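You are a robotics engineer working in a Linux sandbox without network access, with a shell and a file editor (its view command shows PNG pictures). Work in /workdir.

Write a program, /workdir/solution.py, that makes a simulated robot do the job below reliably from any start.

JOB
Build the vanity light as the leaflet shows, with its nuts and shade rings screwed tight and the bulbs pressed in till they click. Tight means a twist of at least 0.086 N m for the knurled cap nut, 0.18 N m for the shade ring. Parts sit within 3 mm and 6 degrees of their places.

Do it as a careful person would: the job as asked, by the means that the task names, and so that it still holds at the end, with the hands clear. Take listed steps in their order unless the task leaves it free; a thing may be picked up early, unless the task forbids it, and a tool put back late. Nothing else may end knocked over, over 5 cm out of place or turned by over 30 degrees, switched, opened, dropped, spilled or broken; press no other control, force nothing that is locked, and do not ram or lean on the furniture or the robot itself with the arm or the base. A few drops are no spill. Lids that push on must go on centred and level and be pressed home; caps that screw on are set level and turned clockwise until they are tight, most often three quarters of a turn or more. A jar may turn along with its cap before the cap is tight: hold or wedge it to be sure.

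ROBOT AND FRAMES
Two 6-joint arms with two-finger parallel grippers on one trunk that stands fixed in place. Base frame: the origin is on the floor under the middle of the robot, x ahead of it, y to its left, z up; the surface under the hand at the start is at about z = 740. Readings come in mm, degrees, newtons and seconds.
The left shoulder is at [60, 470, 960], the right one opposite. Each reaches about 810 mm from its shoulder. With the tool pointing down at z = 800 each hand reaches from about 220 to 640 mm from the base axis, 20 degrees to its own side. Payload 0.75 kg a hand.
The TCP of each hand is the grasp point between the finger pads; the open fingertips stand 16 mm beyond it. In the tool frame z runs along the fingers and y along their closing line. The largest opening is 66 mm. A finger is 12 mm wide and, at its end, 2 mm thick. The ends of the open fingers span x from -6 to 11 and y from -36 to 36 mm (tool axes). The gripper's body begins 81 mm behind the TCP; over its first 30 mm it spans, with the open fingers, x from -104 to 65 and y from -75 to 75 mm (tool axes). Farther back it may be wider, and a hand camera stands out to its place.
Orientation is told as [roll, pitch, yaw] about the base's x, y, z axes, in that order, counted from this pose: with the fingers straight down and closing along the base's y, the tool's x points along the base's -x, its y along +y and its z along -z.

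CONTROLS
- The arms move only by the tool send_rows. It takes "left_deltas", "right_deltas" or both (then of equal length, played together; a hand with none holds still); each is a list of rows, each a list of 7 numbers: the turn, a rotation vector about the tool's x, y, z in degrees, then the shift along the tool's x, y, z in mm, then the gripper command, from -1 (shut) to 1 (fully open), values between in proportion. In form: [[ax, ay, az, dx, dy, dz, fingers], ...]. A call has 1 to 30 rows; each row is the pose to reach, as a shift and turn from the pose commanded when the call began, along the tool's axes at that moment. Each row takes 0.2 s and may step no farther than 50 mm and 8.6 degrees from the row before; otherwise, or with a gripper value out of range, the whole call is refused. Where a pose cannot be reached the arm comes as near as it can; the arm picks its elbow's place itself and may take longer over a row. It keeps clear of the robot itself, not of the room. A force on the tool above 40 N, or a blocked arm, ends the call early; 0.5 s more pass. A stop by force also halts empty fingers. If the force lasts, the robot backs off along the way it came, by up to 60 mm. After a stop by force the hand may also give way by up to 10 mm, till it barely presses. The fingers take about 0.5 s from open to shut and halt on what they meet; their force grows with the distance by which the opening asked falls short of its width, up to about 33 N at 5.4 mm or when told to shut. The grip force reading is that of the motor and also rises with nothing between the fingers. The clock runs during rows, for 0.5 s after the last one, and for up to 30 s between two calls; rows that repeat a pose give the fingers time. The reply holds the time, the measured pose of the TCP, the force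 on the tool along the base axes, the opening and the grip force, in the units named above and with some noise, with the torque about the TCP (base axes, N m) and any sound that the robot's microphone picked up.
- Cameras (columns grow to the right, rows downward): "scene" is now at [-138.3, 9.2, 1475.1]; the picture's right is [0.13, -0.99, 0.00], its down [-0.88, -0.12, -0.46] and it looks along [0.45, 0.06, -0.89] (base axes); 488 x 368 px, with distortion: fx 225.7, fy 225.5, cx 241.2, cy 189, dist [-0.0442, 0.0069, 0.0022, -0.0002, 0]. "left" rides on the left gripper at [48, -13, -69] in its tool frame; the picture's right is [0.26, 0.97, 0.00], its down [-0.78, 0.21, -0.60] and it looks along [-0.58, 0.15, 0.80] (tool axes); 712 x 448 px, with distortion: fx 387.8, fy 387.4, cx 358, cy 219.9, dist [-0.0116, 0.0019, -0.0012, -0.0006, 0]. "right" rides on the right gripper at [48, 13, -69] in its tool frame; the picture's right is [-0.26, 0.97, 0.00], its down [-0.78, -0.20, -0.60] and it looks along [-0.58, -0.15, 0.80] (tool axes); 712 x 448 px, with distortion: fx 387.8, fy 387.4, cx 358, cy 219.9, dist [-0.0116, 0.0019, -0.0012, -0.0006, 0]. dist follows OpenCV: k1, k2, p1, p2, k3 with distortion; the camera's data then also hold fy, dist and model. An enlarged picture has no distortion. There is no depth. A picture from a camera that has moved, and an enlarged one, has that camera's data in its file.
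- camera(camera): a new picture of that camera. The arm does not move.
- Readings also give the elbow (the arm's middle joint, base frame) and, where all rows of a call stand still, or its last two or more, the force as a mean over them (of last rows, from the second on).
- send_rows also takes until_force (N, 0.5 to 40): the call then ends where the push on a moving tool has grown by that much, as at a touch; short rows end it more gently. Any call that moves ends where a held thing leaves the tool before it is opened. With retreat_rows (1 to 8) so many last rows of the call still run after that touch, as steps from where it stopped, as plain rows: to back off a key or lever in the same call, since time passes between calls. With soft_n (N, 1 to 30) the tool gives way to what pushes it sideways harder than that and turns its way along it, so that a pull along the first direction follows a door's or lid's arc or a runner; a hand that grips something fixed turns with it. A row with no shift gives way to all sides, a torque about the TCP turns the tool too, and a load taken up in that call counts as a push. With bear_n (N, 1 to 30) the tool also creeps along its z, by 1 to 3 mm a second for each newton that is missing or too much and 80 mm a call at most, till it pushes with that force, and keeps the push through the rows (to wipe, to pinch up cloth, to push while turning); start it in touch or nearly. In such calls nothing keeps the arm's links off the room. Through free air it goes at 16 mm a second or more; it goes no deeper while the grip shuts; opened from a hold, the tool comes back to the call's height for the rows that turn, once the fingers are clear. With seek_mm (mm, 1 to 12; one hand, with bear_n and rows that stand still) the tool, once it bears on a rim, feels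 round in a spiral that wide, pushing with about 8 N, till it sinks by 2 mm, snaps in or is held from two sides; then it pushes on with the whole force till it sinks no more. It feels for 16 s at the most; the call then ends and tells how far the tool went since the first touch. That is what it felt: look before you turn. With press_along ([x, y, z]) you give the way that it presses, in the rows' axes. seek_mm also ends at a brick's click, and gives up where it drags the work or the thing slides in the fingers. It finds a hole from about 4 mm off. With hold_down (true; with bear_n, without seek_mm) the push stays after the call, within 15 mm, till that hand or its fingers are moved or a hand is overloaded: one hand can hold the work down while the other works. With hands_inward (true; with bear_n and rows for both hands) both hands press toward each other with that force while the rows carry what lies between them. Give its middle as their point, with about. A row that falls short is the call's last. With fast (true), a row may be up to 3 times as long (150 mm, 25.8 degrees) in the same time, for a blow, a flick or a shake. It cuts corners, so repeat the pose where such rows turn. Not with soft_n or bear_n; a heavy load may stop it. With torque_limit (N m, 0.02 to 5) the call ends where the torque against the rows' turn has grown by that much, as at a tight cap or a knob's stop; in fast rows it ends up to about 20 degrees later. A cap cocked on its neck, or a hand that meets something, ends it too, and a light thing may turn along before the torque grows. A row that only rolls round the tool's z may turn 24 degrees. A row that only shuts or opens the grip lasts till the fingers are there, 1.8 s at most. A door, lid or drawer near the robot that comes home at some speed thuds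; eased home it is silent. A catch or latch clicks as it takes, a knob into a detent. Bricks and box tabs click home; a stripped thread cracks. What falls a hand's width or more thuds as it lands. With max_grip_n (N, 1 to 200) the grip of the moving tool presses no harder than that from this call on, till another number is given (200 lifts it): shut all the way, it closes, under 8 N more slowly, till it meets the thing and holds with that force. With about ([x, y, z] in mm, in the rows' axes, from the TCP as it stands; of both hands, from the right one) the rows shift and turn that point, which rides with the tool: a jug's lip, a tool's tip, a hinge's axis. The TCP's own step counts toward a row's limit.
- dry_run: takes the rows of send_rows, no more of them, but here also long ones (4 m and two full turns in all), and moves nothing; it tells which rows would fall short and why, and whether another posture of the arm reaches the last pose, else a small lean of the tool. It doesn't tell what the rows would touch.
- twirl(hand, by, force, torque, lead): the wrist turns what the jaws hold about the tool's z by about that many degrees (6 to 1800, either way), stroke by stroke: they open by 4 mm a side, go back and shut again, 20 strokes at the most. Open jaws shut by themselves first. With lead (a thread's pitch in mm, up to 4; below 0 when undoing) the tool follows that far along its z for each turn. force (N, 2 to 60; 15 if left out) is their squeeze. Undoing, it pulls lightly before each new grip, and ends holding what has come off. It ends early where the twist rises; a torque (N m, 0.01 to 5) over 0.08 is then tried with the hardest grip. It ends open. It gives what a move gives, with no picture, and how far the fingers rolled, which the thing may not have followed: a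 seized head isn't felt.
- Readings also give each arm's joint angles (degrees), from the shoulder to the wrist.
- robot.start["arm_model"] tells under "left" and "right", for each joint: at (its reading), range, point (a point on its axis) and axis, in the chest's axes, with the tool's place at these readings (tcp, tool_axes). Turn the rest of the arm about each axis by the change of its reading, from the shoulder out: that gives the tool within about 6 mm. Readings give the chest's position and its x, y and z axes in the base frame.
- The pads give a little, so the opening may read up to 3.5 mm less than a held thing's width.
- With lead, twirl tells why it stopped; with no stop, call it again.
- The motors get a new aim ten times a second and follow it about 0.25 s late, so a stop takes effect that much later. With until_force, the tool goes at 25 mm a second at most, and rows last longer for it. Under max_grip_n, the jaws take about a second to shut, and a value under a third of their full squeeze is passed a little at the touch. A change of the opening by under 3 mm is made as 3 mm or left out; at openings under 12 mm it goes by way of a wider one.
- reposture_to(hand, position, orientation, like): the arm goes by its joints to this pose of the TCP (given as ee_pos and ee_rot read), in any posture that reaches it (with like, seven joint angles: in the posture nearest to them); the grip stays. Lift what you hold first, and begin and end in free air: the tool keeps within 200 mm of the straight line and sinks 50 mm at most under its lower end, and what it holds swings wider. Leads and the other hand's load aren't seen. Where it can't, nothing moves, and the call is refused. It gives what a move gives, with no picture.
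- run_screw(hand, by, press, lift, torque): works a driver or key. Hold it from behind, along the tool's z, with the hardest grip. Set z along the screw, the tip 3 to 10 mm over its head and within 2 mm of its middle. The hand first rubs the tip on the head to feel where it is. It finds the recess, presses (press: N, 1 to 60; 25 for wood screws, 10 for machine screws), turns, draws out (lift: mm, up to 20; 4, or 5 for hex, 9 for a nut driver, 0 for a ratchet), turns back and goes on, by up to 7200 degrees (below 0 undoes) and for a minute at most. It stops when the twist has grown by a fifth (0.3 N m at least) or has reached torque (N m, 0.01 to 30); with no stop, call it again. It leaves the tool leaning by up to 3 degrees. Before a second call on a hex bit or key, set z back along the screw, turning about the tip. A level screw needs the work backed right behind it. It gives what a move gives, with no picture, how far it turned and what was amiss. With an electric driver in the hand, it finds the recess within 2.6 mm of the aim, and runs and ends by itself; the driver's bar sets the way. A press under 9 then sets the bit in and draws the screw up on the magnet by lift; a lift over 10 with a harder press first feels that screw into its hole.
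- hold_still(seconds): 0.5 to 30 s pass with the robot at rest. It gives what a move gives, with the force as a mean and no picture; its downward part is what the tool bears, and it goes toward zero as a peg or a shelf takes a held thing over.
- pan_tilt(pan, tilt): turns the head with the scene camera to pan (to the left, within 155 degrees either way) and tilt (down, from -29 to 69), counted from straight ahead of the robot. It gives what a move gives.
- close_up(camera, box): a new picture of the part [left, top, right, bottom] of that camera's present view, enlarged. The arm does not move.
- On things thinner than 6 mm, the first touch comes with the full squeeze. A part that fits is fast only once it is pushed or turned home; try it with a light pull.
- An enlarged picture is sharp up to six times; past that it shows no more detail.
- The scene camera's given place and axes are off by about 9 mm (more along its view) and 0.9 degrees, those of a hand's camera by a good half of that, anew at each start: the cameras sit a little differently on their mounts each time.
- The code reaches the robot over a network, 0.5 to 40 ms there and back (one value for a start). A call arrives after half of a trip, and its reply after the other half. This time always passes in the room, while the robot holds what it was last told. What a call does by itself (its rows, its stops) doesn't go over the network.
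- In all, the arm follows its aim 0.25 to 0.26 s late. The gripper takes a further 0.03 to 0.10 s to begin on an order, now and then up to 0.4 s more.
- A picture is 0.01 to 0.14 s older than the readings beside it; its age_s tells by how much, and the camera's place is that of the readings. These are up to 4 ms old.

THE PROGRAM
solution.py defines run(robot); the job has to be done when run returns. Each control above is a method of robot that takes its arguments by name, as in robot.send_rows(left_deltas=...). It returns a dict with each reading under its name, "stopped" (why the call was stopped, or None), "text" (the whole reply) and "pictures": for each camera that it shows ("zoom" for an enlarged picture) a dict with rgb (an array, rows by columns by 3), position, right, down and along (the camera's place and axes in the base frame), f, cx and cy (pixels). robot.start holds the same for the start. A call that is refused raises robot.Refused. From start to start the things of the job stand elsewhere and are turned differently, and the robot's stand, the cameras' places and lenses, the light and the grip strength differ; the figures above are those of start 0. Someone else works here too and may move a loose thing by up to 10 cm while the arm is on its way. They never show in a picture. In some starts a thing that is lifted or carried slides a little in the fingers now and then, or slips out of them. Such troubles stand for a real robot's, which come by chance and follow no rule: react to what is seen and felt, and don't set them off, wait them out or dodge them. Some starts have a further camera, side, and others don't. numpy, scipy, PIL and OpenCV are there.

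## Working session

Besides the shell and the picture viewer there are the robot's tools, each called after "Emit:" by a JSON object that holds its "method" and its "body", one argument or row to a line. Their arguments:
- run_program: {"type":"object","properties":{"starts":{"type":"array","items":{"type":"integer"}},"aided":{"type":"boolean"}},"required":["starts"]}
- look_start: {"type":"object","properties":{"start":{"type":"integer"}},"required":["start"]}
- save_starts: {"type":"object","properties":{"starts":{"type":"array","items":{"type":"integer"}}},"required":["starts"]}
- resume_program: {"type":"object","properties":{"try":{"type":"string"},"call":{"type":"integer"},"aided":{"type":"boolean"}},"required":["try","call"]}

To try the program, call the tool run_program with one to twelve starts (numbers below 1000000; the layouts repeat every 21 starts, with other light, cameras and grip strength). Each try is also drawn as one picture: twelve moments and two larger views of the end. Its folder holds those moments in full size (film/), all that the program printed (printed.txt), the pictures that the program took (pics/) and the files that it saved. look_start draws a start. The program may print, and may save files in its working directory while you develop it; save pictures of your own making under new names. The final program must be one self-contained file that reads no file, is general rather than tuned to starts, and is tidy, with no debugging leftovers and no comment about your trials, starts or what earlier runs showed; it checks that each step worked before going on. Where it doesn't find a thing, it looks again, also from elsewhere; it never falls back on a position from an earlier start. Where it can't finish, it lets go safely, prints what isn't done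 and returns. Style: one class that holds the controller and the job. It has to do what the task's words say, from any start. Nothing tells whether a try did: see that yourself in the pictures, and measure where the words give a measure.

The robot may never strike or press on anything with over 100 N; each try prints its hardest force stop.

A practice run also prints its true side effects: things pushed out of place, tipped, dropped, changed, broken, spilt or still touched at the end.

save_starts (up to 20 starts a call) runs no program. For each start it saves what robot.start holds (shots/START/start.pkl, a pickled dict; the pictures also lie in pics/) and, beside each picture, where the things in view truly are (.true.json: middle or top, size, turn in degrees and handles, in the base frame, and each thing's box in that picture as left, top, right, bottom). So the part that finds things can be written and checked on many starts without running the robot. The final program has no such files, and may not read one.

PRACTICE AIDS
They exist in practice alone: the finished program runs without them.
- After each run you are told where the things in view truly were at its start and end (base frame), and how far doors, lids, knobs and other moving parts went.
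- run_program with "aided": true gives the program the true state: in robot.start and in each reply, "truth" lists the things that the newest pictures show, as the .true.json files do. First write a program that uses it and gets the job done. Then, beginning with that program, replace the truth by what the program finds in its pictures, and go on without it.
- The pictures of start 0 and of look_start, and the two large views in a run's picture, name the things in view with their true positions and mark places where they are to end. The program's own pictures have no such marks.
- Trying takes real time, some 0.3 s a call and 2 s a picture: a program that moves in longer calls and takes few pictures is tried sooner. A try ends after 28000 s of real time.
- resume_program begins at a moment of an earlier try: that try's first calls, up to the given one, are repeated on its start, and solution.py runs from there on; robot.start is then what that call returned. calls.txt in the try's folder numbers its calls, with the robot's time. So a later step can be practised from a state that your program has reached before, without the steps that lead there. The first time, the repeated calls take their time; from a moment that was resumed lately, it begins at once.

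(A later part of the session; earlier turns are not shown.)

```bash
cd /workdir && cat src/plan.py src/work.py
```

```text
    # ------------------------------------------------------------ planning

    def standing(self, without=None):
        """The parts that are in no hand."""
        return [part for part in self.parts if part is not without and not any(arm.held and arm.held.part is part for arm in self.arms)]

    def relief(self, parts):
        """Height maps of the table with these parts: one with room for the fingers, one with room for the hand."""
        solids = self.in_the_way(parts) + [(shape, self.mat @ T) for shape, T in ON_MAT if shape is PEG]
        heights = np.full(MAP_SIZE, TABLE, np.float32)
        for (xs, ys), z in ((MAT_SIDES, MAT), (LEAFLET_SIDES, MAT + 210)):
            corners = carry(self.mat, [(xs[i], ys[j], 0) for i, j in ((0, 0), (0, 1), (1, 1), (1, 0))])
            cv2.fillConvexPoly(heights, np.column_stack(cells(corners)[::-1]).astype(np.int32), z)
        for shape, T in solids:
            if not hasattr(shape, "skin"):
                shape.skin = skin(shape, 3.5)
            X = carry(T, shape.skin)
            np.maximum.at(heights, cells(X), X[:, 2])
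        tight, wide = (cv2.dilate(heights, cv2.getStructuringElement(cv2.MORPH_ELLIPSE, (n, n))) for n in (5, 13))
        return Record(tight=tight, wide=wide)

    def effort(self, arm, poses, opening, ground):
        """How awkward it is for the arm to take the tool through poses (an array: steps, choices, 4, 4).
        The first step is where the work is done."""
        q, distance = self.joints(arm, poses)
        able = ((q > LIMITS[0]) & (q < LIMITS[1])).all((0, -1)) & (distance < REACH).all(0) & (np.ptp(q[..., 5], axis=0) < 1)
        q, distance, poses = q[0, able], distance[:, able], poses[:, able]
        touch = np.maximum(overlap(ground.tight, poses, finger_points(opening)), 0).max(0, initial=0)
        knock = np.maximum(overlap(ground.wide, poses, BODY) + 8, 0).max(0, initial=0)
        lean = np.degrees(np.arccos(np.clip(-poses[0, :, 2, 2], -1, 1)))
        cost = np.full(able.shape, np.inf)
        cost[able] = (np.maximum(distance[0] - 530, 0) ** 2 / 400 + np.maximum(distance.max(0) - 575, 0) / 6 + (lean / 28) ** 2
                      + np.maximum(0.6 - q[:, 4], 0) * 10 + 0.7 * abs(q[:, 3]) + 0.25 * abs(q[:, 5]) + np.maximum(abs(q[:, 5]) - 2.6, 0) * 10
                      + np.where(touch < 14, touch, 4 * touch) + 0.7 * knock + np.maximum(knock - 10, 0) * 3)
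        return cost

    def stances(self, arm, kind, P, grips, ground, rises=None):
        """For each grip, the cost of the best way to hold a part at P, and the part's pose spun for that way.
        The hand comes along its fingers; with rises, it also comes down from those heights."""
        angles = np.radians(np.arange(0, 360, 180 if kind == "bar" else 10))
        spun = np.array([P @ pose(R=R) for R in spins(2, angles)])
        T = (spun[:, None] @ np.array([grip.T for grip in grips])).reshape(-1, 4, 4)
        steps = [T, T @ pose([0, 0, -25]), T @ pose([0, 0, -STAND_OFF])] + [pose(UP * rise) @ T for rise in rises or ()]
        cost = self.effort(arm, np.array(steps), KINDS[kind].opening, ground).reshape(len(angles), -1)
        return cost.min(0), spun[cost.argmin(0)]

    def slot_options(self, arm, kind, grips, ground):
        spec, options = KINDS[kind], []
        for slot in self.slots:
            if slot.kind == kind and slot.part is None:
                cost, poses = self.stances(arm, kind, self.fixture @ pose([0, slot.y, spec.rest]), grips, ground,
                                           [spec.entry - spec.rest + 25])
                options.append(Record(cost=1.3 * cost, poses=poses, slot=slot))
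        return options

    def resting_places(self, kind, arms, ground):
        """Free places on the mat within reach of these arms, as poses of a part that rests there."""
        (x0, x1), (y0, y1) = MAT_SIDES
        X = carry(self.mat, box_points((x0 + 35, x1 - 35), (y0 + 35, y1 - 35), (0, 0), 12))
        room = cv2.distanceTransform((ground.tight < MAT + 2).astype(np.uint8), cv2.DIST_L2, 5)[cells(X)] * CELL
        room = room - {"bulb": 45, "bar": 100}.get(kind, SHAPES[kind].size)
        far = np.array([np.linalg.norm((X - arm.shoulder)[:, :2], axis=1) for arm in arms])
        cost = (np.maximum(abs(far - 400) - 90, 0) ** 2).sum(0) / 2000 + np.maximum(30 - room, 0) / 4 + 1e3 * (room < 6)
        places = []
        while len(places) < (2 if kind == "bulb" else 4) and cost.min() < 100:
            places.append(X[np.argmin(cost)])
            cost[np.linalg.norm(X - places[-1], axis=1) < 50] = np.inf
        if kind == "bulb":
            return [lying("bulb", place, heading) for place in places for heading in np.arange(8) * math.pi / 4]
        return [pose(place, self.mat) for place in places]

    def relay_options(self, arm, kind, grips, ground):
        """Places where the arm can put a part down so that it, or the other arm, takes it from there to a slot."""
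        options, own = [], KINDS[kind].grips
        for taker in self.arms:
            onward = np.min([option.cost for option in self.slot_options(taker, kind, own, ground)], 0) + [g.cost for g in own]
            for P in self.resting_places(kind, (arm, taker), ground) if onward.min() < 40 else ():
                then = (self.stances(taker, kind, P, own, ground)[0] + onward).min()
                if then < 60:
                    cost, poses = self.stances(arm, kind, P, grips, ground, [30])
                    options.append(Record(cost=cost + then + RELAY_COST, poses=poses, slot=None))
        return options

    def cheapest(self, arm, part, grips, before, early, beat=np.inf):
        """The best grip and goal, given what each grip has cost before: a slot, or else a place on the way.
        A part that is taken early goes to a place that stays in reach when the shades are on."""
        ground = self.relief(self.standing(part) + (SHADES_ON if early else []))
        options = [] if early else self.slot_options(arm, part.kind, grips, ground)
        if before.min() + RELAY_COST + 2 < min([beat] + [(option.cost + before).min() for option in options]):
            options += self.relay_options(arm, part.kind, grips, ground)
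        if not options:
            return Record(cost=np.inf)
        option = min(options, key=lambda option: (option.cost + before).min())
        k = np.argmin(option.cost + before)
        return Record(cost=option.cost[k] + before[k], grip=k, goal=option.poses[k], slot=option.slot)

    def grip_costs(self, arm, part, ground):
        grips = KINDS[part.kind].grips
        cost, poses = self.stances(arm, part.kind, part.T, grips, ground)
        return cost + [grip.cost + 3 * part.failed.count(k) + 2 * len(part.failed) for k, grip in enumerate(grips)], poses

    def plan_pick(self, parts, early):
        """Which of these parts to take next, with which arm and how."""
        choices, best = [], Record(cost=np.inf)
        for part in parts:
            ground = self.relief(self.standing(part))
            choices += [(arm, part, *self.grip_costs(arm, part, ground)) for arm in self.arms]
        for arm, part, cost, poses in sorted(choices, key=lambda choice: choice[2].min()):
            if cost.min() < best.cost:
                way = self.cheapest(arm, part, KINDS[part.kind].grips, cost, early, best.cost)
                if way.cost < best.cost:
                    best = Record(cost=way.cost, arm=arm, part=part, grip=way.grip, P=poses[way.grip], way=way)
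        return best

    def shut_in(self):
        """The loose rings that would be much harder to take once the shades are on."""
        rings = []
        for ring in self.loose("ring"):
            others = [part for part in self.standing(ring) if part.kind != "shade"]
            now, later = (min(self.grip_costs(arm, ring, self.relief(parts))[0].min() for arm in self.arms)
                          for parts in (self.standing(ring), others + SHADES_ON))
            if later > now + RELAY_COST:
                rings.append(ring)
        return rings

    def loose(self, kind):
        return [part for part in self.parts if part.kind == kind and not part.slot]

    def lookout(self, arm, hover, slot):
        """A pose near the one over a post, from which the post's place can be told best."""
        marks, screens = self.landmarks()
        marks, post = [(shape, self.fixture @ T) for shape, T in marks], carry(self.fixture, [0, slot.y, KINDS[slot.kind].entry])
        load, ground = SHAPES[slot.kind], self.relief(self.standing())
        screens = [(shape, T) for shape, T in screens if not np.allclose(T, self.pose_of(arm.held.part))]
        sideways = [np.zeros(3)] + [spins(2, k * math.pi / 4)[:, 0] * way for way in (45, 90) for k in range(8)]
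        best = (np.inf, shifted(hover, UP * 30))
        for shift in [side + UP * rise for side in sideways for rise in (25, 55)]:
            way = np.array([shifted(hover, shift * [t, t, 1]) for t in (1, 0.5, 0)])
            cost = self.effort(arm, way[:, None], arm.gap, ground)[0] / 30 + np.linalg.norm(shift) / 250
            if cost < best[0] and overlap(ground.tight, way @ arm.held.T, skin(load, 12)).max() < -10:
                view = Record(**{**vars(arm.lens), "T": way[0] @ arm.mount})
                hidden = screens + [(load, way[0] @ arm.held.T)] + [(solid, way[0]) for solid in finger_screens(arm.gap)]
                rows = normal_rows(view, edges_of(view, marks, hidden, 10), post)
                doubt = np.linalg.inv(rows.T @ rows / 8 + np.linalg.inv(spread_of(2, 0.5)))
                best = min(best, (cost + math.sqrt(doubt[0, 0] + doubt[1, 1]), way[0]), key=lambda pair: pair[0])
        return best[1]

    def over_post(self, slot, height):
        """An arm, and a pose for it with the fingertips at that height of a post and the last joint's axis
        through the post there, as upright as the reach allows."""
        point = carry(self.fixture, [0, slot.y, height])
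        arm = self.nearest_arm(point)
        bearing = math.atan2(*(point - arm.shoulder)[1::-1])
        for lean in np.radians(np.arange(0, 25, 0.5)):
            T = pose(point, spins(2, bearing) @ spins(1, -lean) @ DOWN) @ pose([0, 0, -FINGERTIP]) @ moved(pose(), arm.error[12:])
            if self.joints(arm, T)[1] < 590:
                return arm, T
        raise Hitch("the fixture is out of reach")

    # ------------------------------------------------------------ taking and putting down

    def sight_part(self, arm, part, P):
        """Measures a loose part from close by. Returns its pose, spun as nearly like P as can be."""
        view, kind = self.snap(arm), part.kind
        self.sight_fixture(view, least=120)
        place = carry(P, (BALL if kind == "bulb" else SHAPES[kind]).middle)
        fit = self.fit_part(view, kind, [P] + self.rests(kind, place, 12), self.spread_at_rest(kind, place), 18,
                            self.in_the_way(self.standing(part)), tries=5)
        self.note('    part %.2f %.2f n%d' % (fit.worth, fit.score, fit.count), difference(fit.T, P)[:3], 'axis', fit.T[:3, 2], 'z %.1f' % fit.T[2, 3])  #dbg
        if fit.worth < 0.42:
            self.phantoms.append((kind, place))
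            self.forget(part)
            raise Hitch(f"the {kind} is not where it was")
        part.T = fit.T
        return fit.T if kind == "bar" else pose(fit.T[:3, 3], swing(P[:3, 2], fit.T[:3, 2]) @ P[:3, :3])

    def pick(self, parts, early=False):
        """Takes the handiest of these parts. If it lies otherwise than was thought, the grip is planned anew."""
        for _ in range(4):
            plan = self.plan_pick(parts, early)
            if plan.cost > 150:
                raise Hitch(f"no {parts[0].kind} can be reached")
            arm, part, spec = plan.arm, plan.part, KINDS[plan.part.kind]
            grip = spec.grips[plan.grip].T
            self.note('PICK', part.kind, arm.name, 'cost %.1f' % plan.cost, 'grip', plan.grip, plan.P[:3, 3], self.told(arm, plan.P @ grip), 'to', plan.way.slot.y if plan.way.slot else plan.way.goal[:2, 3])  #dbg
            self.fly(arm, plan.P @ grip @ pose([0, 0, -STAND_OFF]), spec.opening)
            P, parts = self.sight_part(arm, part, plan.P), [part]
            if degrees_between(P[:3, 2], plan.P[:3, 2]) < 8 and np.linalg.norm(P[:3, 3] - plan.P[:3, 3]) < 20:
                break
        T = P @ grip
        if self.joints(arm, T)[1] > REACH + 3:
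            raise Hitch(f"the {part.kind} is out of reach")
        part.failed.append(plan.grip)
        self.go(arm, T @ pose([0, 0, -32]), T, pace=0.5)
        self.settle(arm, T, [3, 0, FINGERTIP], 2.2, tries=2)
        self.grip(arm, 43 if part.kind == "gasket" else 0)
        self.note('    gap', arm.gap)  #dbg
        if abs(arm.gap - spec.width) > 4.5 and part.kind != "gasket" or arm.gap < spec.least:
            self.let_go(arm, spec.opening)
            raise Hitch(f"the fingers missed the {part.kind}")
        held = inverse(self.tool(arm)) @ P
        arm.held = Record(part=part, T=shifted(held, [0, -(held @ grip @ pose([3, 0, FINGERTIP]))[1, 3], 0]), early=early, misses=0)
        self.go(arm, self.tool(arm, self.raised(arm, self.tool(arm), 22)), pace=0.3)
        if part.kind == "gasket":
            self.grip(arm, 47.5)
        part.failed.pop()

    def let_go(self, arm, opening):
        """Opens the fingers and draws them back."""
        arm.held = None
        self.grip(arm, opening)
        back = self.tool(arm) @ pose([0, 0, -STAND_OFF])
        self.go(arm, self.tool(arm) @ pose([0, 0, -20]), self.tool(arm, self.raised(arm, back, 1)), pace=0.6)

    def deliver(self, arm):
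        """Takes the held part to its post, or to a place from which it can be taken there."""
        held = arm.held
        way = self.cheapest(arm, held.part, [Record(T=inverse(held.T))], np.zeros(1), held.early)
        if way.cost > 150:
            way = self.way_down(arm)
        self.note('DELIVER', held.part.kind, 'cost %.1f' % way.cost, way.slot.y if way.slot else way.goal[:2, 3], self.told(arm, way.goal @ inverse(held.T)))  #dbg
        if way.slot:
            self.insert(arm, way.slot, inverse(self.fixture) @ way.goal)
        else:
            self.put_down(arm, way.goal)

    def way_down(self, arm):
        """A free place for the held part that needs the least turn of the hand."""
        kind, P = arm.held.part.kind, self.pose_of(arm.held.part)
        places = self.resting_places(kind, [arm], self.relief(self.standing()))
        if not places:
            raise Hitch(f"there is no room for the {kind}")
        goal = min(places, key=lambda T: degrees_between(T[:3, 2], P[:3, 2]))
        return Record(cost=0, slot=None, goal=pose(goal[:3, 3], swing(P[:3, 2], goal[:3, 2]) @ P[:3, :3]))

    def put_down(self, arm, goal):
        held = arm.held
        self.fly(arm, shifted(goal, UP * 25) @ inverse(held.T))
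        view = self.snap(arm)
        self.sight_fixture(view, least=120)
        if self.sight_load(view):
            self.go(arm, shifted(goal, UP * 6) @ inverse(held.T), shifted(goal, UP * -1.5) @ inverse(held.T), pace=0.3, free=False)
            self.note('    put down', difference(self.pose_of(held.part), goal) * D6)  #dbg
            held.part.T = pose([*self.pose_of(held.part)[:2, 3], goal[2, 3]], goal)
            self.let_go(arm, KINDS[held.part.kind].opening)

    # ------------------------------------------------------------ mounting

    def insert(self, arm, slot, spun):
        """Lowers the held part onto its post, lets go and checks that it sits there."""
        spec, held = KINDS[slot.kind], arm.held

        def at(height):
            return self.fixture @ pose([0, slot.y, height], spun) @ inverse(held.T)

        self.fly(arm, self.lookout(arm, at(spec.entry + 4), slot))
        view = self.snap(arm)
        if self.sight_fixture(view) is False:
            self.unsettle_fixture(15, 4)
            return self.look_at_fixture(arm)
        if not self.sight_load(view):
            return
        hover = at(spec.entry + 3.5)
        self.go(arm, pose([*hover[:2, 3], max(view.tool[2, 3] - 10, hover[2, 3] + 12)], hover), hover, pace=0.6)
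        self.settle(arm, hover, held.T[:3, 3], 0.6 if slot.kind == "nut" else 1.0)
        height = self.lower(arm, at, spec)
        if height > spec.rest + 4 and (held.misses or height < spec.entry - 5):
            way = (-self.tool(arm)[2, :3]).tolist()
            self.follow((arm, [(None, None)] * 3), free=False, bear_n=4, seek_mm=3, press_along=way)
            height = self.pose_of(held.part)[2, 3] - MAT
            self.note('    sought %.1f' % height, (inverse(self.fixture) @ self.pose_of(held.part))[:2, 3] - [0, slot.y])  #dbg
        self.unsettle_fixture(0.7, 0.15)
        if height > max(spec.rest + 4, spec.entry - 9):
            held.misses += 1
            self.go(arm, at(spec.entry + 15), pace=0.4)
            raise Hitch(f"the {slot.kind} did not go onto its post")
        held.part.T, held.part.slot, slot.part = pose([0, slot.y, height], spun), slot, held.part
        self.let_go(arm, spec.opening)
        self.check_seat(arm, slot, spec.rest if slot.kind in ("nut", "ring", "bulb") else spec.seat)
        slot.done = slot.kind not in ("nut", "ring", "bulb")

    def lower(self, arm, at, spec):
        """Lowers the held part in steps, as long as it follows. Returns the height of its foot."""
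        for goal in [level for level in (spec.entry - 6, spec.entry - 16) if level > spec.rest + 1] + [spec.rest - 1]:
            self.go(arm, at(goal), pace=0.25, free=False)
            height = goal + self.tool(arm)[2, 3] - at(goal)[2, 3]
            self.note('    lower to %.1f: %.1f' % (goal, height), (inverse(self.fixture) @ self.pose_of(arm.held.part))[:2, 3], self.reply[arm.name + '_force'])  #dbg
            if height > goal + 3.5 or self.reply["stopped"]:
                break
        return height

    def check_seat(self, arm, slot, height):
        """Looks whether a part sits on its post at that height. If not, it counts as loose again."""
        view, part, spec = self.snap(arm), slot.part, KINDS[slot.kind]
        self.sight_fixture(view)
        guesses = [self.fixture @ pose([0, slot.y, z], part.T) for z in np.arange(spec.seat, spec.entry + 1, 5)]
        fit = self.fit_part(view, slot.kind, guesses, spread_of([1, 1, 4], [3, 3, 1]), 2, self.in_the_way(self.standing(part)))
        found = inverse(self.fixture) @ fit.T
        self.note('    seat %.2f %.2f n%d' % (fit.worth, fit.score, fit.count), found[:3, 3] - [0, slot.y, 0], 'tilt %.1f' % degrees_between(found[:3, 2], UP), 'want', height)  #dbg
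        part.T = pose([0, slot.y, height], part.T if slot.kind == "bar" else None)

    def roll(self, arm, rows, **options):
        """Plays rows of (roll in degrees, shift along the fingers, opening), which mostly move the last joint alone."""
        aim = arm.aim
        self.take_readings(self.robot.send_rows(**{arm.name + "_deltas": [[0, 0, a, 0, 0, z, 2 * gap / OPENING - 1] for a, z, gap in rows]}, **options))
        angle, shift, arm.opening = rows[-1]
        if not self.reply["stopped"]:
            arm.aim = backward(forward(aim) @ pose([0, 0, shift], spins(2, math.radians(angle))))[0]
            arm.way[5] = angle > 0 if angle else arm.way[5]

    def take_post(self, slot, height, opening, roll):
        """Brings open fingers down round, or onto, the part on a post, with the last joint at roll degrees."""
        for rise in (40, 0):
            arm, T = self.over_post(slot, height)
            q = np.r_[self.joints(arm, T)[0][:5], math.radians(roll)]
            T = self.tool(arm, q)
            if rise:
                self.fly(arm, self.tool(arm, self.raised(arm, T @ pose([0, 0, -rise]), 1)), opening)
                self.sight_fixture(self.snap(arm))
        self.note('POST', slot.kind, slot.y, arm.name, self.told(arm, T))  #dbg
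        return arm, T

    def screw(self, slot):
        """Turns a nut or a ring clockwise, stroke by stroke, till it is tight."""
        spec, thread = KINDS[slot.kind], THREADS[slot.kind]
        arm, T = self.take_post(slot, spec.rest + thread.grip, spec.width + 10, -160)
        self.go(arm, T @ pose([0, 0, -18]), T, pace=0.4)
        self.settle(arm, T, [0, 0, FINGERTIP], 0.6)
        gap, sunk, total = spec.width + 10, 0.0, 0.0
        for stroke in range(8):
            sink = min(thread.lead, spec.rest - spec.seat + 2 - sunk)
            sunk += sink
            self.roll(arm, [(0, 0, 0), (0, sink, 0)], max_grip_n=thread.squeeze)
            before = arm.q[5]
            self.note('    shut', arm.gap, (inverse(self.fixture) @ self.tool(arm) @ pose([0, 0, 16]))[:3, 3], self.reply[arm.name + '_force'], self.reply[arm.name + '_grasp_force'])  #dbg
            angles = np.linspace(0, 165 - math.degrees(arm.aim[5]), 15)[1:]
            self.roll(arm, [(a, 0, 0) for a in angles], torque_limit=thread.torque)
            total += math.degrees(arm.q[5] - before)
            self.note('    stroke', stroke, 'total %.0f' % total, 'twist %.3f' % self.twist(arm), arm.gap, (inverse(self.fixture) @ self.tool(arm) @ pose([0, 0, 16]))[:3, 3], self.reply[arm.name + '_force'])  #dbg
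            if self.reply["stopped"]:
                break
            angles = np.linspace(0, -160 - math.degrees(arm.aim[5]), 15)
            self.roll(arm, [(a, 0, gap) for a in angles])
        self.prove(arm, slot)  #dbg
        self.roll(arm, [(0, 0, gap)], max_grip_n=200)
        self.unsettle_fixture(2, 0.5)
        self.let_go(arm, gap)
        self.check_seat(arm, slot, spec.seat)
        slot.done = True

    def twist(self, arm):
        """The torque with which the part resists a clockwise turn."""
        return -float(self.tool(arm)[:3, 2] @ self.reply[arm.name + "_ft_torque"])

    def press(self, slot):
        """Presses a bulb down by its top till it clicks."""
        spec = KINDS["bulb"]
        arm, T = self.take_post(slot, spec.rest + GLOBE + 21.4, 14, 0)
        hover = shifted(T, UP * 6)
        self.go(arm, hover, pace=0.4)
        self.settle(arm, hover, [3, 0, FINGERTIP], 1.0)
        for depth in (3, 7, 11, 15, 19):
            self.go(arm, shifted(T, UP * -depth), pace=0.2, free=False)
            self.note('    press', depth, difference(self.tool(arm), T) * D6, self.reply[arm.name + '_force'])  #dbg
            if "click" in self.reply["text"] or self.reply["stopped"]:
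                break
        self.unsettle_fixture(1, 0.3)
        self.let_go(arm, 14)
        self.grip(arm, OPENING)
        self.check_seat(arm, slot, spec.seat)
        slot.done = True

    # ------------------------------------------------------------ the job

    def advance(self, kind):
        """Takes the next step toward having all parts of a kind mounted."""
        holder = next((arm for arm in self.arms if arm.held), None)
        begun = next((slot for slot in self.slots if slot.part and not slot.done), None)
        if holder:
            self.deliver(holder)
        elif begun:
            (self.press if begun.kind == "bulb" else self.screw)(begun)
        elif not self.loose(kind):
            self.search(kind)
        elif kind == "shade" and len(self.loose(kind)) == 3 and self.shut_in():
            self.pick(self.shut_in(), early=True)
        else:
            self.pick(self.loose(kind))

    def build(self):
        for kind in KINDS:
            hitches = 0
            while not all(slot.done for slot in self.slots if slot.kind == kind):
                try:
                    self.advance(kind)
                except Hitch as hitch:
                    self.note('HITCH', hitch)  #dbg
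                    hitches += 1
                    if hitches > 8:
                        raise
```

```bash
cd /workdir && cat src/look.py src/survey.py
```

```text
    # ------------------------------------------------------------ looking

    def snap(self, arm, box=None):
        """A picture from the hand, or an enlarged part of it."""
        if box is None:
            view = view_of(self.robot.camera(camera=arm.name)["pictures"][arm.name])
        else:
            view = view_of(self.robot.close_up(camera=arm.name, box=[float(v) for v in box])["pictures"]["zoom"])
        view.arm, view.gap, view.enlarged = arm, arm.gap, box is not None
        view.q = backward(shifted(view.T @ inverse(arm.told_mount), -arm.shoulder))[0]
        return self.placed(view)

    def placed(self, view):
        """Gives a view its camera's pose and what blocks it, by the present calibration."""
        view.tool = self.tool(view.arm, view.q)
        view.T = view.tool @ view.arm.mount
        view.screens = [(solid, view.tool) for solid in finger_screens(view.gap)]
        return view

    def find_mount(self, arm, views):
        """Finds how the camera sits on the hand from where the fingers show."""
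        rgb = np.median([view.rgb for view in views], 0).astype(np.uint8)
        still = [Record(**{**vars(view), "T": pose(), "screens": []}) for view in views]
        blend = Record(**{**vars(still[0]), "image": smoothed(rgb)})
        solids = [(solid, inverse(camera_mount(arm.side))) for solid in fingers(views[0].gap)]
        starts = [(score, pose(np.r_[shift * (100 + depth) / blend.f, depth])) for depth in range(-16, 17, 4)
                  for score, shift in scored_shifts(blend, edges_of(blend, [(s, shifted(T, UP * depth)) for s, T in solids]), 90, 2)]
        fits = [fit_body([blend], solids, T, spread_of(6, 0.6), reaches=(14, 8, 4, 2), prior=pose())
                for _, T in sorted(starts, key=lambda start: -start[0])[:8]]
        fit = fit_body(still, solids, max(fits, key=lambda f: f.score).T, spread_of(5, 0.5), reaches=(4, 2, 2), prior=pose())
        arm.mount = camera_mount(arm.side) @ inverse(fit.T)
        return fit.score

    def pose_of(self, part):
        """Where a part is: on the fixture, in a hand or by itself."""
        arm = next((arm for arm in self.arms if arm.held and arm.held.part is part), None)
        return self.tool(arm) @ arm.held.T if arm else self.fixture @ part.T if part.slot else part.T

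    def landmarks(self):
        """What shows the fixture's place exactly, in its frame, and the parts that only hide it."""
        rings = [part for part in self.parts if part.slot and part.slot.done and part.kind == "ring"]
        marks = FIXTURE + [(SHAPES["ring"], part.T) for part in rings]
        return marks, [(SHAPES[part.kind], self.pose_of(part)) for part in self.parts if not any(part is r for r in rings)]

    def fit_fixture(self, view, guesses, spread, radius):
        """The best fit of the fixture within radius pixels of any guessed pose, or None if it is out of sight."""
        marks, screens = self.landmarks()
        starts = []
        for T in guesses:
            edges = edges_of(view, [(shape, T @ P) for shape, P in marks], screens + view.screens, 7)
            if len(edges.X) >= 25:
                middle, share = edges.X.mean(0), min(1, len(edges.X) / 200) ** 0.3
                starts += [(score * share, shifted(T, on_level(view, project(view, middle) + shift, middle[2]) - middle), T)
                           for score, shift in (scored_shifts(view, edges, radius, 2) if radius > 16 else [(1, 0)])]
        fits = [fit_body([view], marks, start, spread, screens, (12, 8, 4, 2), T)
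                for _, start, T in sorted(starts, key=lambda start: -start[0])[:4]]
        return max(fits, key=lambda fit: fit.score * min(1, fit.count / 200) ** 0.3, default=None)

    def sight_fixture(self, view, least=25):
        """Fits the fixture near where it is expected, and learns from that. Tells whether it was there,
        or None if too little of it is in sight."""
        J, scatter = self.sighting_model(view)
        spread = 3 * (J @ self.doubt @ J.T + scatter)
        edges = edges_of(view, [(shape, self.fixture @ T) for shape, T in FIXTURE], view.screens, 10)
        rows = normal_rows(view, edges, self.fixture[:3, 3])
        radius = min(2 * math.sqrt(((rows @ spread) * rows).sum(1).max(initial=0)), 70)
        yaws = (0, -0.05, 0.05) if spread[5, 5] > 0.04 ** 2 else (0,)
        fit = self.fit_fixture(view, [moved(self.fixture, [0, 0, 0, 0, 0, yaw]) for yaw in yaws], spread, radius)
        if fit is None or fit.count < least:
            self.note('    fixture hidden')  #dbg
            return None
        if fit.score < 0.42:
            self.note('    fixture not seen %.2f n%d' % (fit.score, fit.count))  #dbg
            return False
        self.calibrate(view, fit)
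        return True

    def fit_part(self, view, kind, guesses, spread, slack, screens=(), tries=3, reaches=(8, 5, 3, 2)):
        """The best fit of a part to a view, from the likeliest of the guessed poses and their shifts by up to slack mm."""
        shape, starts, screens = SHAPES[kind], [], list(screens)
        for T in guesses:
            middle = carry(T, shape.middle)
            edges, scale = edges_of(view, [(shape, T)], screens + view.screens), carry(inverse(view.T), middle)[2] / view.f[0]
            for score, shift in scored_shifts(view, edges, slack / scale, 2) if len(edges.X) > 10 else []:
                starts.append((score * len(edges.X) ** 0.15, pose(middle + view.T[:3, :2] @ shift * scale, T), pose(middle, T)))
        fits = [fit_body([view], [(shape, pose(-shape.middle))], start, spread, screens, reaches, prior)
                for _, start, prior in sorted(starts, key=lambda start: -start[0])[:tries]]
        fit = max(fits, key=lambda fit: fit.score * fit.count ** 0.15, default=Record(T=guesses[0] @ pose(shape.middle), score=0.0, count=0))
        fit.T = fit.T @ pose(-shape.middle)
        return self.judged(fit, view, kind, screens)

    @staticmethod
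    def judged(fit, view, kind, screens):
        """Gives a fit its worth, which also counts its colour and how much of the part shows."""
        shape = SHAPES[kind]
        fit.kind, fit.view, fit.place = kind, view, carry(fit.T, shape.middle)
        step = 5 * max(np.linalg.norm(fit.place - view.T[:3, 3]) - 0.5 * min(shape.size, 100), 40) / view.f[0]
        fit.share = fit.count / len(outline(shape, carry(inverse(fit.T), view.T[:3, 3]), step)[0])
        colour, (low, high) = colour_of(view, shape, fit.T, screens + view.screens), np.transpose([*COLOURS[kind], (-0.9, 9)])
        odd = np.linalg.norm(colour - np.clip(colour, low, high))
        fit.worth = fit.score * min(1, fit.share / (0.45 if kind == "bar" else 0.65)) ** 0.6 / (1 + (odd / 0.3) ** 2)
        return fit

    def sight_load(self, view):
        """Measures how the part lies in the fingers. Tells whether that is nearly as it was thought."""
        held = view.arm.held
        kind, was = held.part.kind, held.T
        axes = np.kron(np.eye(2), view.tool[:3, :3])
        spread = axes @ spread_of([2.5, 1.0, 2.5], [2.5, 5, 2.5]) @ axes.T
        guesses = [view.tool @ pose([3, 0, 12], spins(1, angle)) @ pose([-3, 0, -12]) @ held.T for angle in (0, -0.15, 0.15)]
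        fit = self.fit_part(view, kind, guesses, spread, 6, tries=4)
        self.note('    load %.2f n%d' % (fit.score, fit.count), difference(inverse(view.tool) @ fit.T, held.T) * D6, 'at', (inverse(view.tool) @ fit.T)[:3, 3], 'gap', view.gap)  #dbg
        if fit.score > 0.3:
            held.T = inverse(view.tool) @ fit.T
        elif kind == "gasket":
            held.part.T, view.arm.held = view.tool @ held.T, None
            self.forget(held.part)
            raise Hitch("the gasket is not in the fingers")
        return degrees_between(was[:3, 2], held.T[:3, 2]) < 10

    # ------------------------------------------------------------ finding the things

    def find_fixture(self, views):
        """Finds the fixture with no knowledge of its place, and calibrates the arms that see it."""
        guesses = [pose([x, y, MAT], spins(2, yaw)) for x in (430, 510) for y in range(-100, 501, 75) for yaw in (-0.06, 0, 0.06)]
        fits = [(self.fit_fixture(view, guesses, spread_of(25, 4), 45), view) for view in views]
        fits = sorted(((fit, view) for fit, view in fits if fit), key=lambda pair: -pair[0].score * min(1, pair[0].count / 300) ** 0.5)
        if not fits or fits[0][0].score < 0.5 or fits[0][0].count < 150:
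            raise Hitch("the fixture was not found")
        fit, view = fits[0]
        self.fixture = pose([*fit.T[:2, 3], MAT], spins(2, rotvec(fit.T)[2]))
        self.calibrate(view, fit)
        for _, view in fits[1:]:
            self.sight_fixture(self.placed(view), least=100)
        self.mat = self.fixture

    def past_mat(self, place):
        """How far a place lies beyond the mat's nearest edge (below zero on the mat), and the way out there."""
        x, y, _ = carry(inverse(self.mat), place)
        (x0, x1), (y0, y1) = MAT_SIDES
        beyond = [x - x1, y - y1, x0 - x, y0 - y]
        return max(beyond), self.mat[:3, :3] @ spins(2, np.argmax(beyond) * math.pi / 2)[:, 0]

    def rests(self, kind, place, slack):
        """The ways in which a part may rest with its middle (a bulb's globe) within slack of a place."""
        beyond, out = self.past_mat(place)
        foot, shape = np.r_[place[:2], MAT if beyond < 0 else TABLE], SHAPES[kind]
        if kind == "bar":
            return [pose(foot, self.mat[:3, :3] @ spins(2, yaw)) for yaw in np.radians([0, -5, 5, -10, 10])]
        if kind == "bulb":
            return [lying(kind, foot, heading) for heading in np.arange(24) * math.pi / 12]
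        if kind == "gasket" and any(s is PEG and np.linalg.norm(carry(self.mat, T[:3, 3]) - foot) < 12 + slack for s, T in ON_MAT):
            return [pose(foot + UP * 8)]
        poses, radius = [pose(foot)], shape.P[1, 0]
        if kind == "nut":
            return poses + [lying(kind, foot, heading) for heading in np.arange(8) * math.pi / 4]
        if -6 - slack < beyond < radius + 6 + slack:
            tilt = math.atan2(MAT - TABLE, radius + np.clip(beyond, 0.2 * radius, 0.8 * radius))
            R = turn(np.cross(UP, out) * tilt)
            poses.append(pose([*(place - R @ shape.middle)[:2], TABLE + radius * math.sin(tilt)], R))
        return poses

    def in_the_way(self, parts):
        """The solids of the fixture, of the stands and of these parts."""
        return ([(shape, self.fixture @ T) for shape, T in FIXTURE] + [(shape, self.mat @ T) for shape, T in ON_MAT if shape is STAND]
                + [(SHAPES[part.kind], self.pose_of(part)) for part in parts])

    def open_ground(self, view, screens):
        """A copy of a view whose edge maps hold only what shows on the open table, and a mask of that."""
        maps = view_maps(view)
        uv = np.stack(np.meshgrid(*(np.arange(0, n, 4.0) for n in view.size)), -1)
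        X = on_level(view, uv, MAT + 4).reshape(-1, 3)
        own = carry(inverse(self.mat), X)
        free = inside(own, TABLE_SIDES) & ~inside(own, LEAFLET_SIDES) & (carry(inverse(view.T), X)[:, 2] > 0)
        for shape, T in screens + view.screens:
            free[free] = ~hides(shape, carry(inverse(T), X[free]), carry(inverse(T), view.T[:3, 3]))
        free = cv2.erode(cv2.resize(free.reshape(uv.shape[:2]).astype(np.uint8), maps.shape[:0:-1]), np.ones((3, 3), np.uint8)) > 0
        return Record(**{**vars(view), "maps": np.where(free, maps, np.float32(0.25)), "free": free})

    def glimpses(self, view, kind):
        """Where a view of the open ground may show a part of this kind: pairs of score and place."""
        shape, found, r = BALL if kind == "bulb" else SHAPES[kind], [], 44
        busy = cv2.boxFilter((view.maps.max(0) > 0.6).astype(np.float32), -1, (r + 8, r + 8), normalize=False)
        for v in range(r, view.size[1], 2 * r - 6):
            for u in range(r, view.size[0], 2 * r - 6):
                place = on_level(view, [u, v], MAT + 10)
                if busy[v // 2, u // 2] < 12 or not inside(carry(inverse(self.mat), place), TABLE_SIDES, 60):
                    continue
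                poses = self.rests(kind, place, 1.4 * r * np.linalg.norm(place - view.T[:3, 3]) / view.f[0])
                for T in poses[:1] if kind in ("nut", "bulb") else poses:
                    middle = carry(T, shape.middle)
                    edges = edges_of(view, [(shape, T)])
                    if len(edges.X) > (120 if kind == "bar" else 12):
                        found += [(score, on_level(view, project(view, middle) + shift, middle[2]))
                                  for score, shift in scored_shifts(view, edges, r, 2) if score > 0.45]
        return found

    def sightings(self, grounds, kind, screens):
        """The likeliest parts of a kind in views of the open ground, each judged by all views that show it."""
        glimpses = sorted(((score, place, view) for view in grounds for score, place in self.glimpses(view, kind)), key=lambda g: -g[0])
        tried, fits = [], []
        for _, place, view in glimpses:
            if len(tried) < 26 and sum(np.linalg.norm((place - other)[:2]) < 16 for other in tried) < 2:
                tried.append(place)
                fits.append(self.fit_part(view, kind, self.rests(kind, place, 10), self.spread_at_rest(kind, place), 8, screens))
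        best = []
        for fit in sorted(fits, key=lambda fit: -fit.worth):
            if fit.worth > 0.45 and all(np.linalg.norm(fit.place - other.place) > 16 for other in best):
                best.append(fit)
        for fit in best:
            spread, alike = self.spread_at_rest(kind, fit.place), [fit]
            for view in grounds:
                if view is not fit.view and len(edges_of(view, [(SHAPES[kind], fit.T)], screens + view.screens).X) > 0.3 * fit.count:
                    alike.append(self.fit_part(view, kind, [fit.T], spread, 15, screens, tries=2))
            mean = np.average([other.score for other in alike], weights=[other.share ** 2 + 1e-6 for other in alike])
            vars(fit).update(vars(max(alike, key=lambda other: other.worth)))
            fit.worth *= (mean / fit.score) ** (1.5 if kind == "bar" else 0.5)
        return best

    def missing(self, kind):
        return len(KINDS[kind].posts) - sum(part.kind == kind for part in self.parts)

    def take_stock(self, views, least):
        """Finds missing parts in views of the table, the larger ones first, if their worth is at least that."""
        for kinds in (("bar", "shade"), ("cup", "gasket", "ring"), ("bulb",), ("nut",)):
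            screens, kinds = self.in_the_way(self.standing()), [kind for kind in kinds if self.missing(kind)]
            grounds = [self.open_ground(view, screens) for view in views if kinds and view.enlarged == (kinds == ["nut"])]
            fits = [fit for kind in kinds for fit in self.sightings(grounds, kind, screens) if inside(carry(inverse(self.mat), fit.place), TABLE_SIDES)]
            for fit in fits:
                fit.worth *= 0.8 ** sum(kind == fit.kind and np.linalg.norm(place - fit.place) < 20 for kind, place in self.phantoms)
            for fit in sorted(fits, key=lambda fit: -fit.worth):
                apart = all(np.linalg.norm((carry(part.T, SHAPES[part.kind].middle) - fit.place)[:2])
                            > 0.6 * (min(SHAPES[part.kind].size, 40) + min(SHAPES[fit.kind].size, 40)) for part in self.parts if not part.slot)
                if apart and fit.worth > (0.5 if self.missing(fit.kind) else 0.62): self.note('  stock', fit.kind, fit.place.round(), '%.2f %.2f' % (fit.worth, fit.score), 'tilt %.0f' % degrees_between(fit.T[:3, 2], UP), '' if self.missing(fit.kind) else 'SPARE')  #dbg
                if self.missing(fit.kind) and fit.worth > least and apart:
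                    self.parts.append(Record(kind=fit.kind, T=fit.T, slot=None, failed=[]))

    def forget(self, part):
        """Strikes off a part that is not where it was thought to be."""
        self.last_seen[part.kind] = self.pose_of(part)[:3, 3]
        self.parts = [other for other in self.parts if other is not part]
        if part.slot:
            part.slot.part, part.slot.done = None, False

    def viewpoint(self, arm, place, twist=0.0):
        """A pose from which the hand's camera has a place and what is round it in view."""
        out = (place - arm.shoulder) * [1, 1, 0]
        position = arm.shoulder + unit(out) * np.clip(np.linalg.norm(out) - 100, 220, 490) + UP * 40
        return pose(position, spins(2, math.atan2(out[1], out[0]) + twist) @ DOWN)

    def nearest_arm(self, place):
        return min(self.arms, key=lambda arm: np.linalg.norm(place - arm.shoulder))

    def survey(self):
        """Both hands sweep the table with their cameras, to find the cameras' mounts, the fixture and the parts."""
        views = []
        for ys in ((700, -340), (450, -200), (200, -80)):
            stops = [(arm, pose([235, y, 1100], spins(2, math.radians(-15 * arm.side)) @ DOWN)) for arm, y in zip(self.arms, ys)]
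            if views:
                self.follow(*[(arm, self.straight(arm, T)) for arm, T in stops])
            for arm, T in stops:
                if not arm.sure:
                    self.jump(arm, T)
            views += [self.snap(arm, box) for arm in self.arms for box in (None,) + TILES]
        whole = [view for view in views if not view.enlarged]
        for arm in self.arms:
            score = self.find_mount(arm, [view for view in whole if view.arm is arm])
            self.note('mount %.2f' % score)  #dbg
            if score < 0.45:
                raise Hitch("the fingers were not found in the hand's pictures")
        self.find_fixture([self.placed(view) for view in whole])
        for arm in self.arms:
            if not arm.error.any():
                self.look_at_fixture(arm)
        self.mat = self.fixture
        self.take_stock([self.placed(view) for view in views], 0.55)

    def look_at_fixture(self, arm):
        """Finds the fixture anew, from one viewpoint after another."""
        for twist in (0, -0.4, 0.4):
            self.fly(arm, self.viewpoint(arm, self.fixture[:3, 3], twist), None if arm.held else OPENING)
            if self.sight_fixture(self.snap(arm), least=80):
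                return
            self.unsettle_fixture(20, 5)
        raise Hitch("the fixture was not found")

    def search(self, kind):
        """Looks for a missing part from one viewpoint after another, first where it was last seen."""
        near, views, count = self.last_seen.get(kind, self.mat[:3, 3]), [], self.missing(kind)
        places = sorted(carry(self.mat, box_points((-110, 170), (-600, 600), (0, 0), 280)), key=lambda place: np.linalg.norm(place - near))
        for place, twist in [(near, 0), (near, 0.7), (near, -0.7)] * (kind in self.last_seen) + [(place, 0) for place in places]:
            arm = self.nearest_arm(place)
            self.fly(arm, self.viewpoint(arm, place, twist), OPENING)
            fresh = [self.snap(arm, box) for box in (None,) + TILES * (kind == "nut")]
            self.sight_fixture(fresh[0], least=100)
            views += fresh
            self.take_stock([self.placed(view) for view in fresh], 0.66)
            if self.missing(kind) < count:
                return
        self.take_stock(views, 0.52)
        if self.missing(kind) == count:
            raise Hitch(f"a {kind} was not found")

    def spread_at_rest(self, kind, place, shift=10.0):
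        """How far a resting part's pose may be from a guess."""
        edge = -15 < self.past_mat(place)[0] < 40
        tilt = 7 if edge or kind == "bulb" else 1.5
        return spread_of([shift, shift, 4 if edge else 2.5], [tilt, tilt, 4 if kind == "bar" else 15])
```

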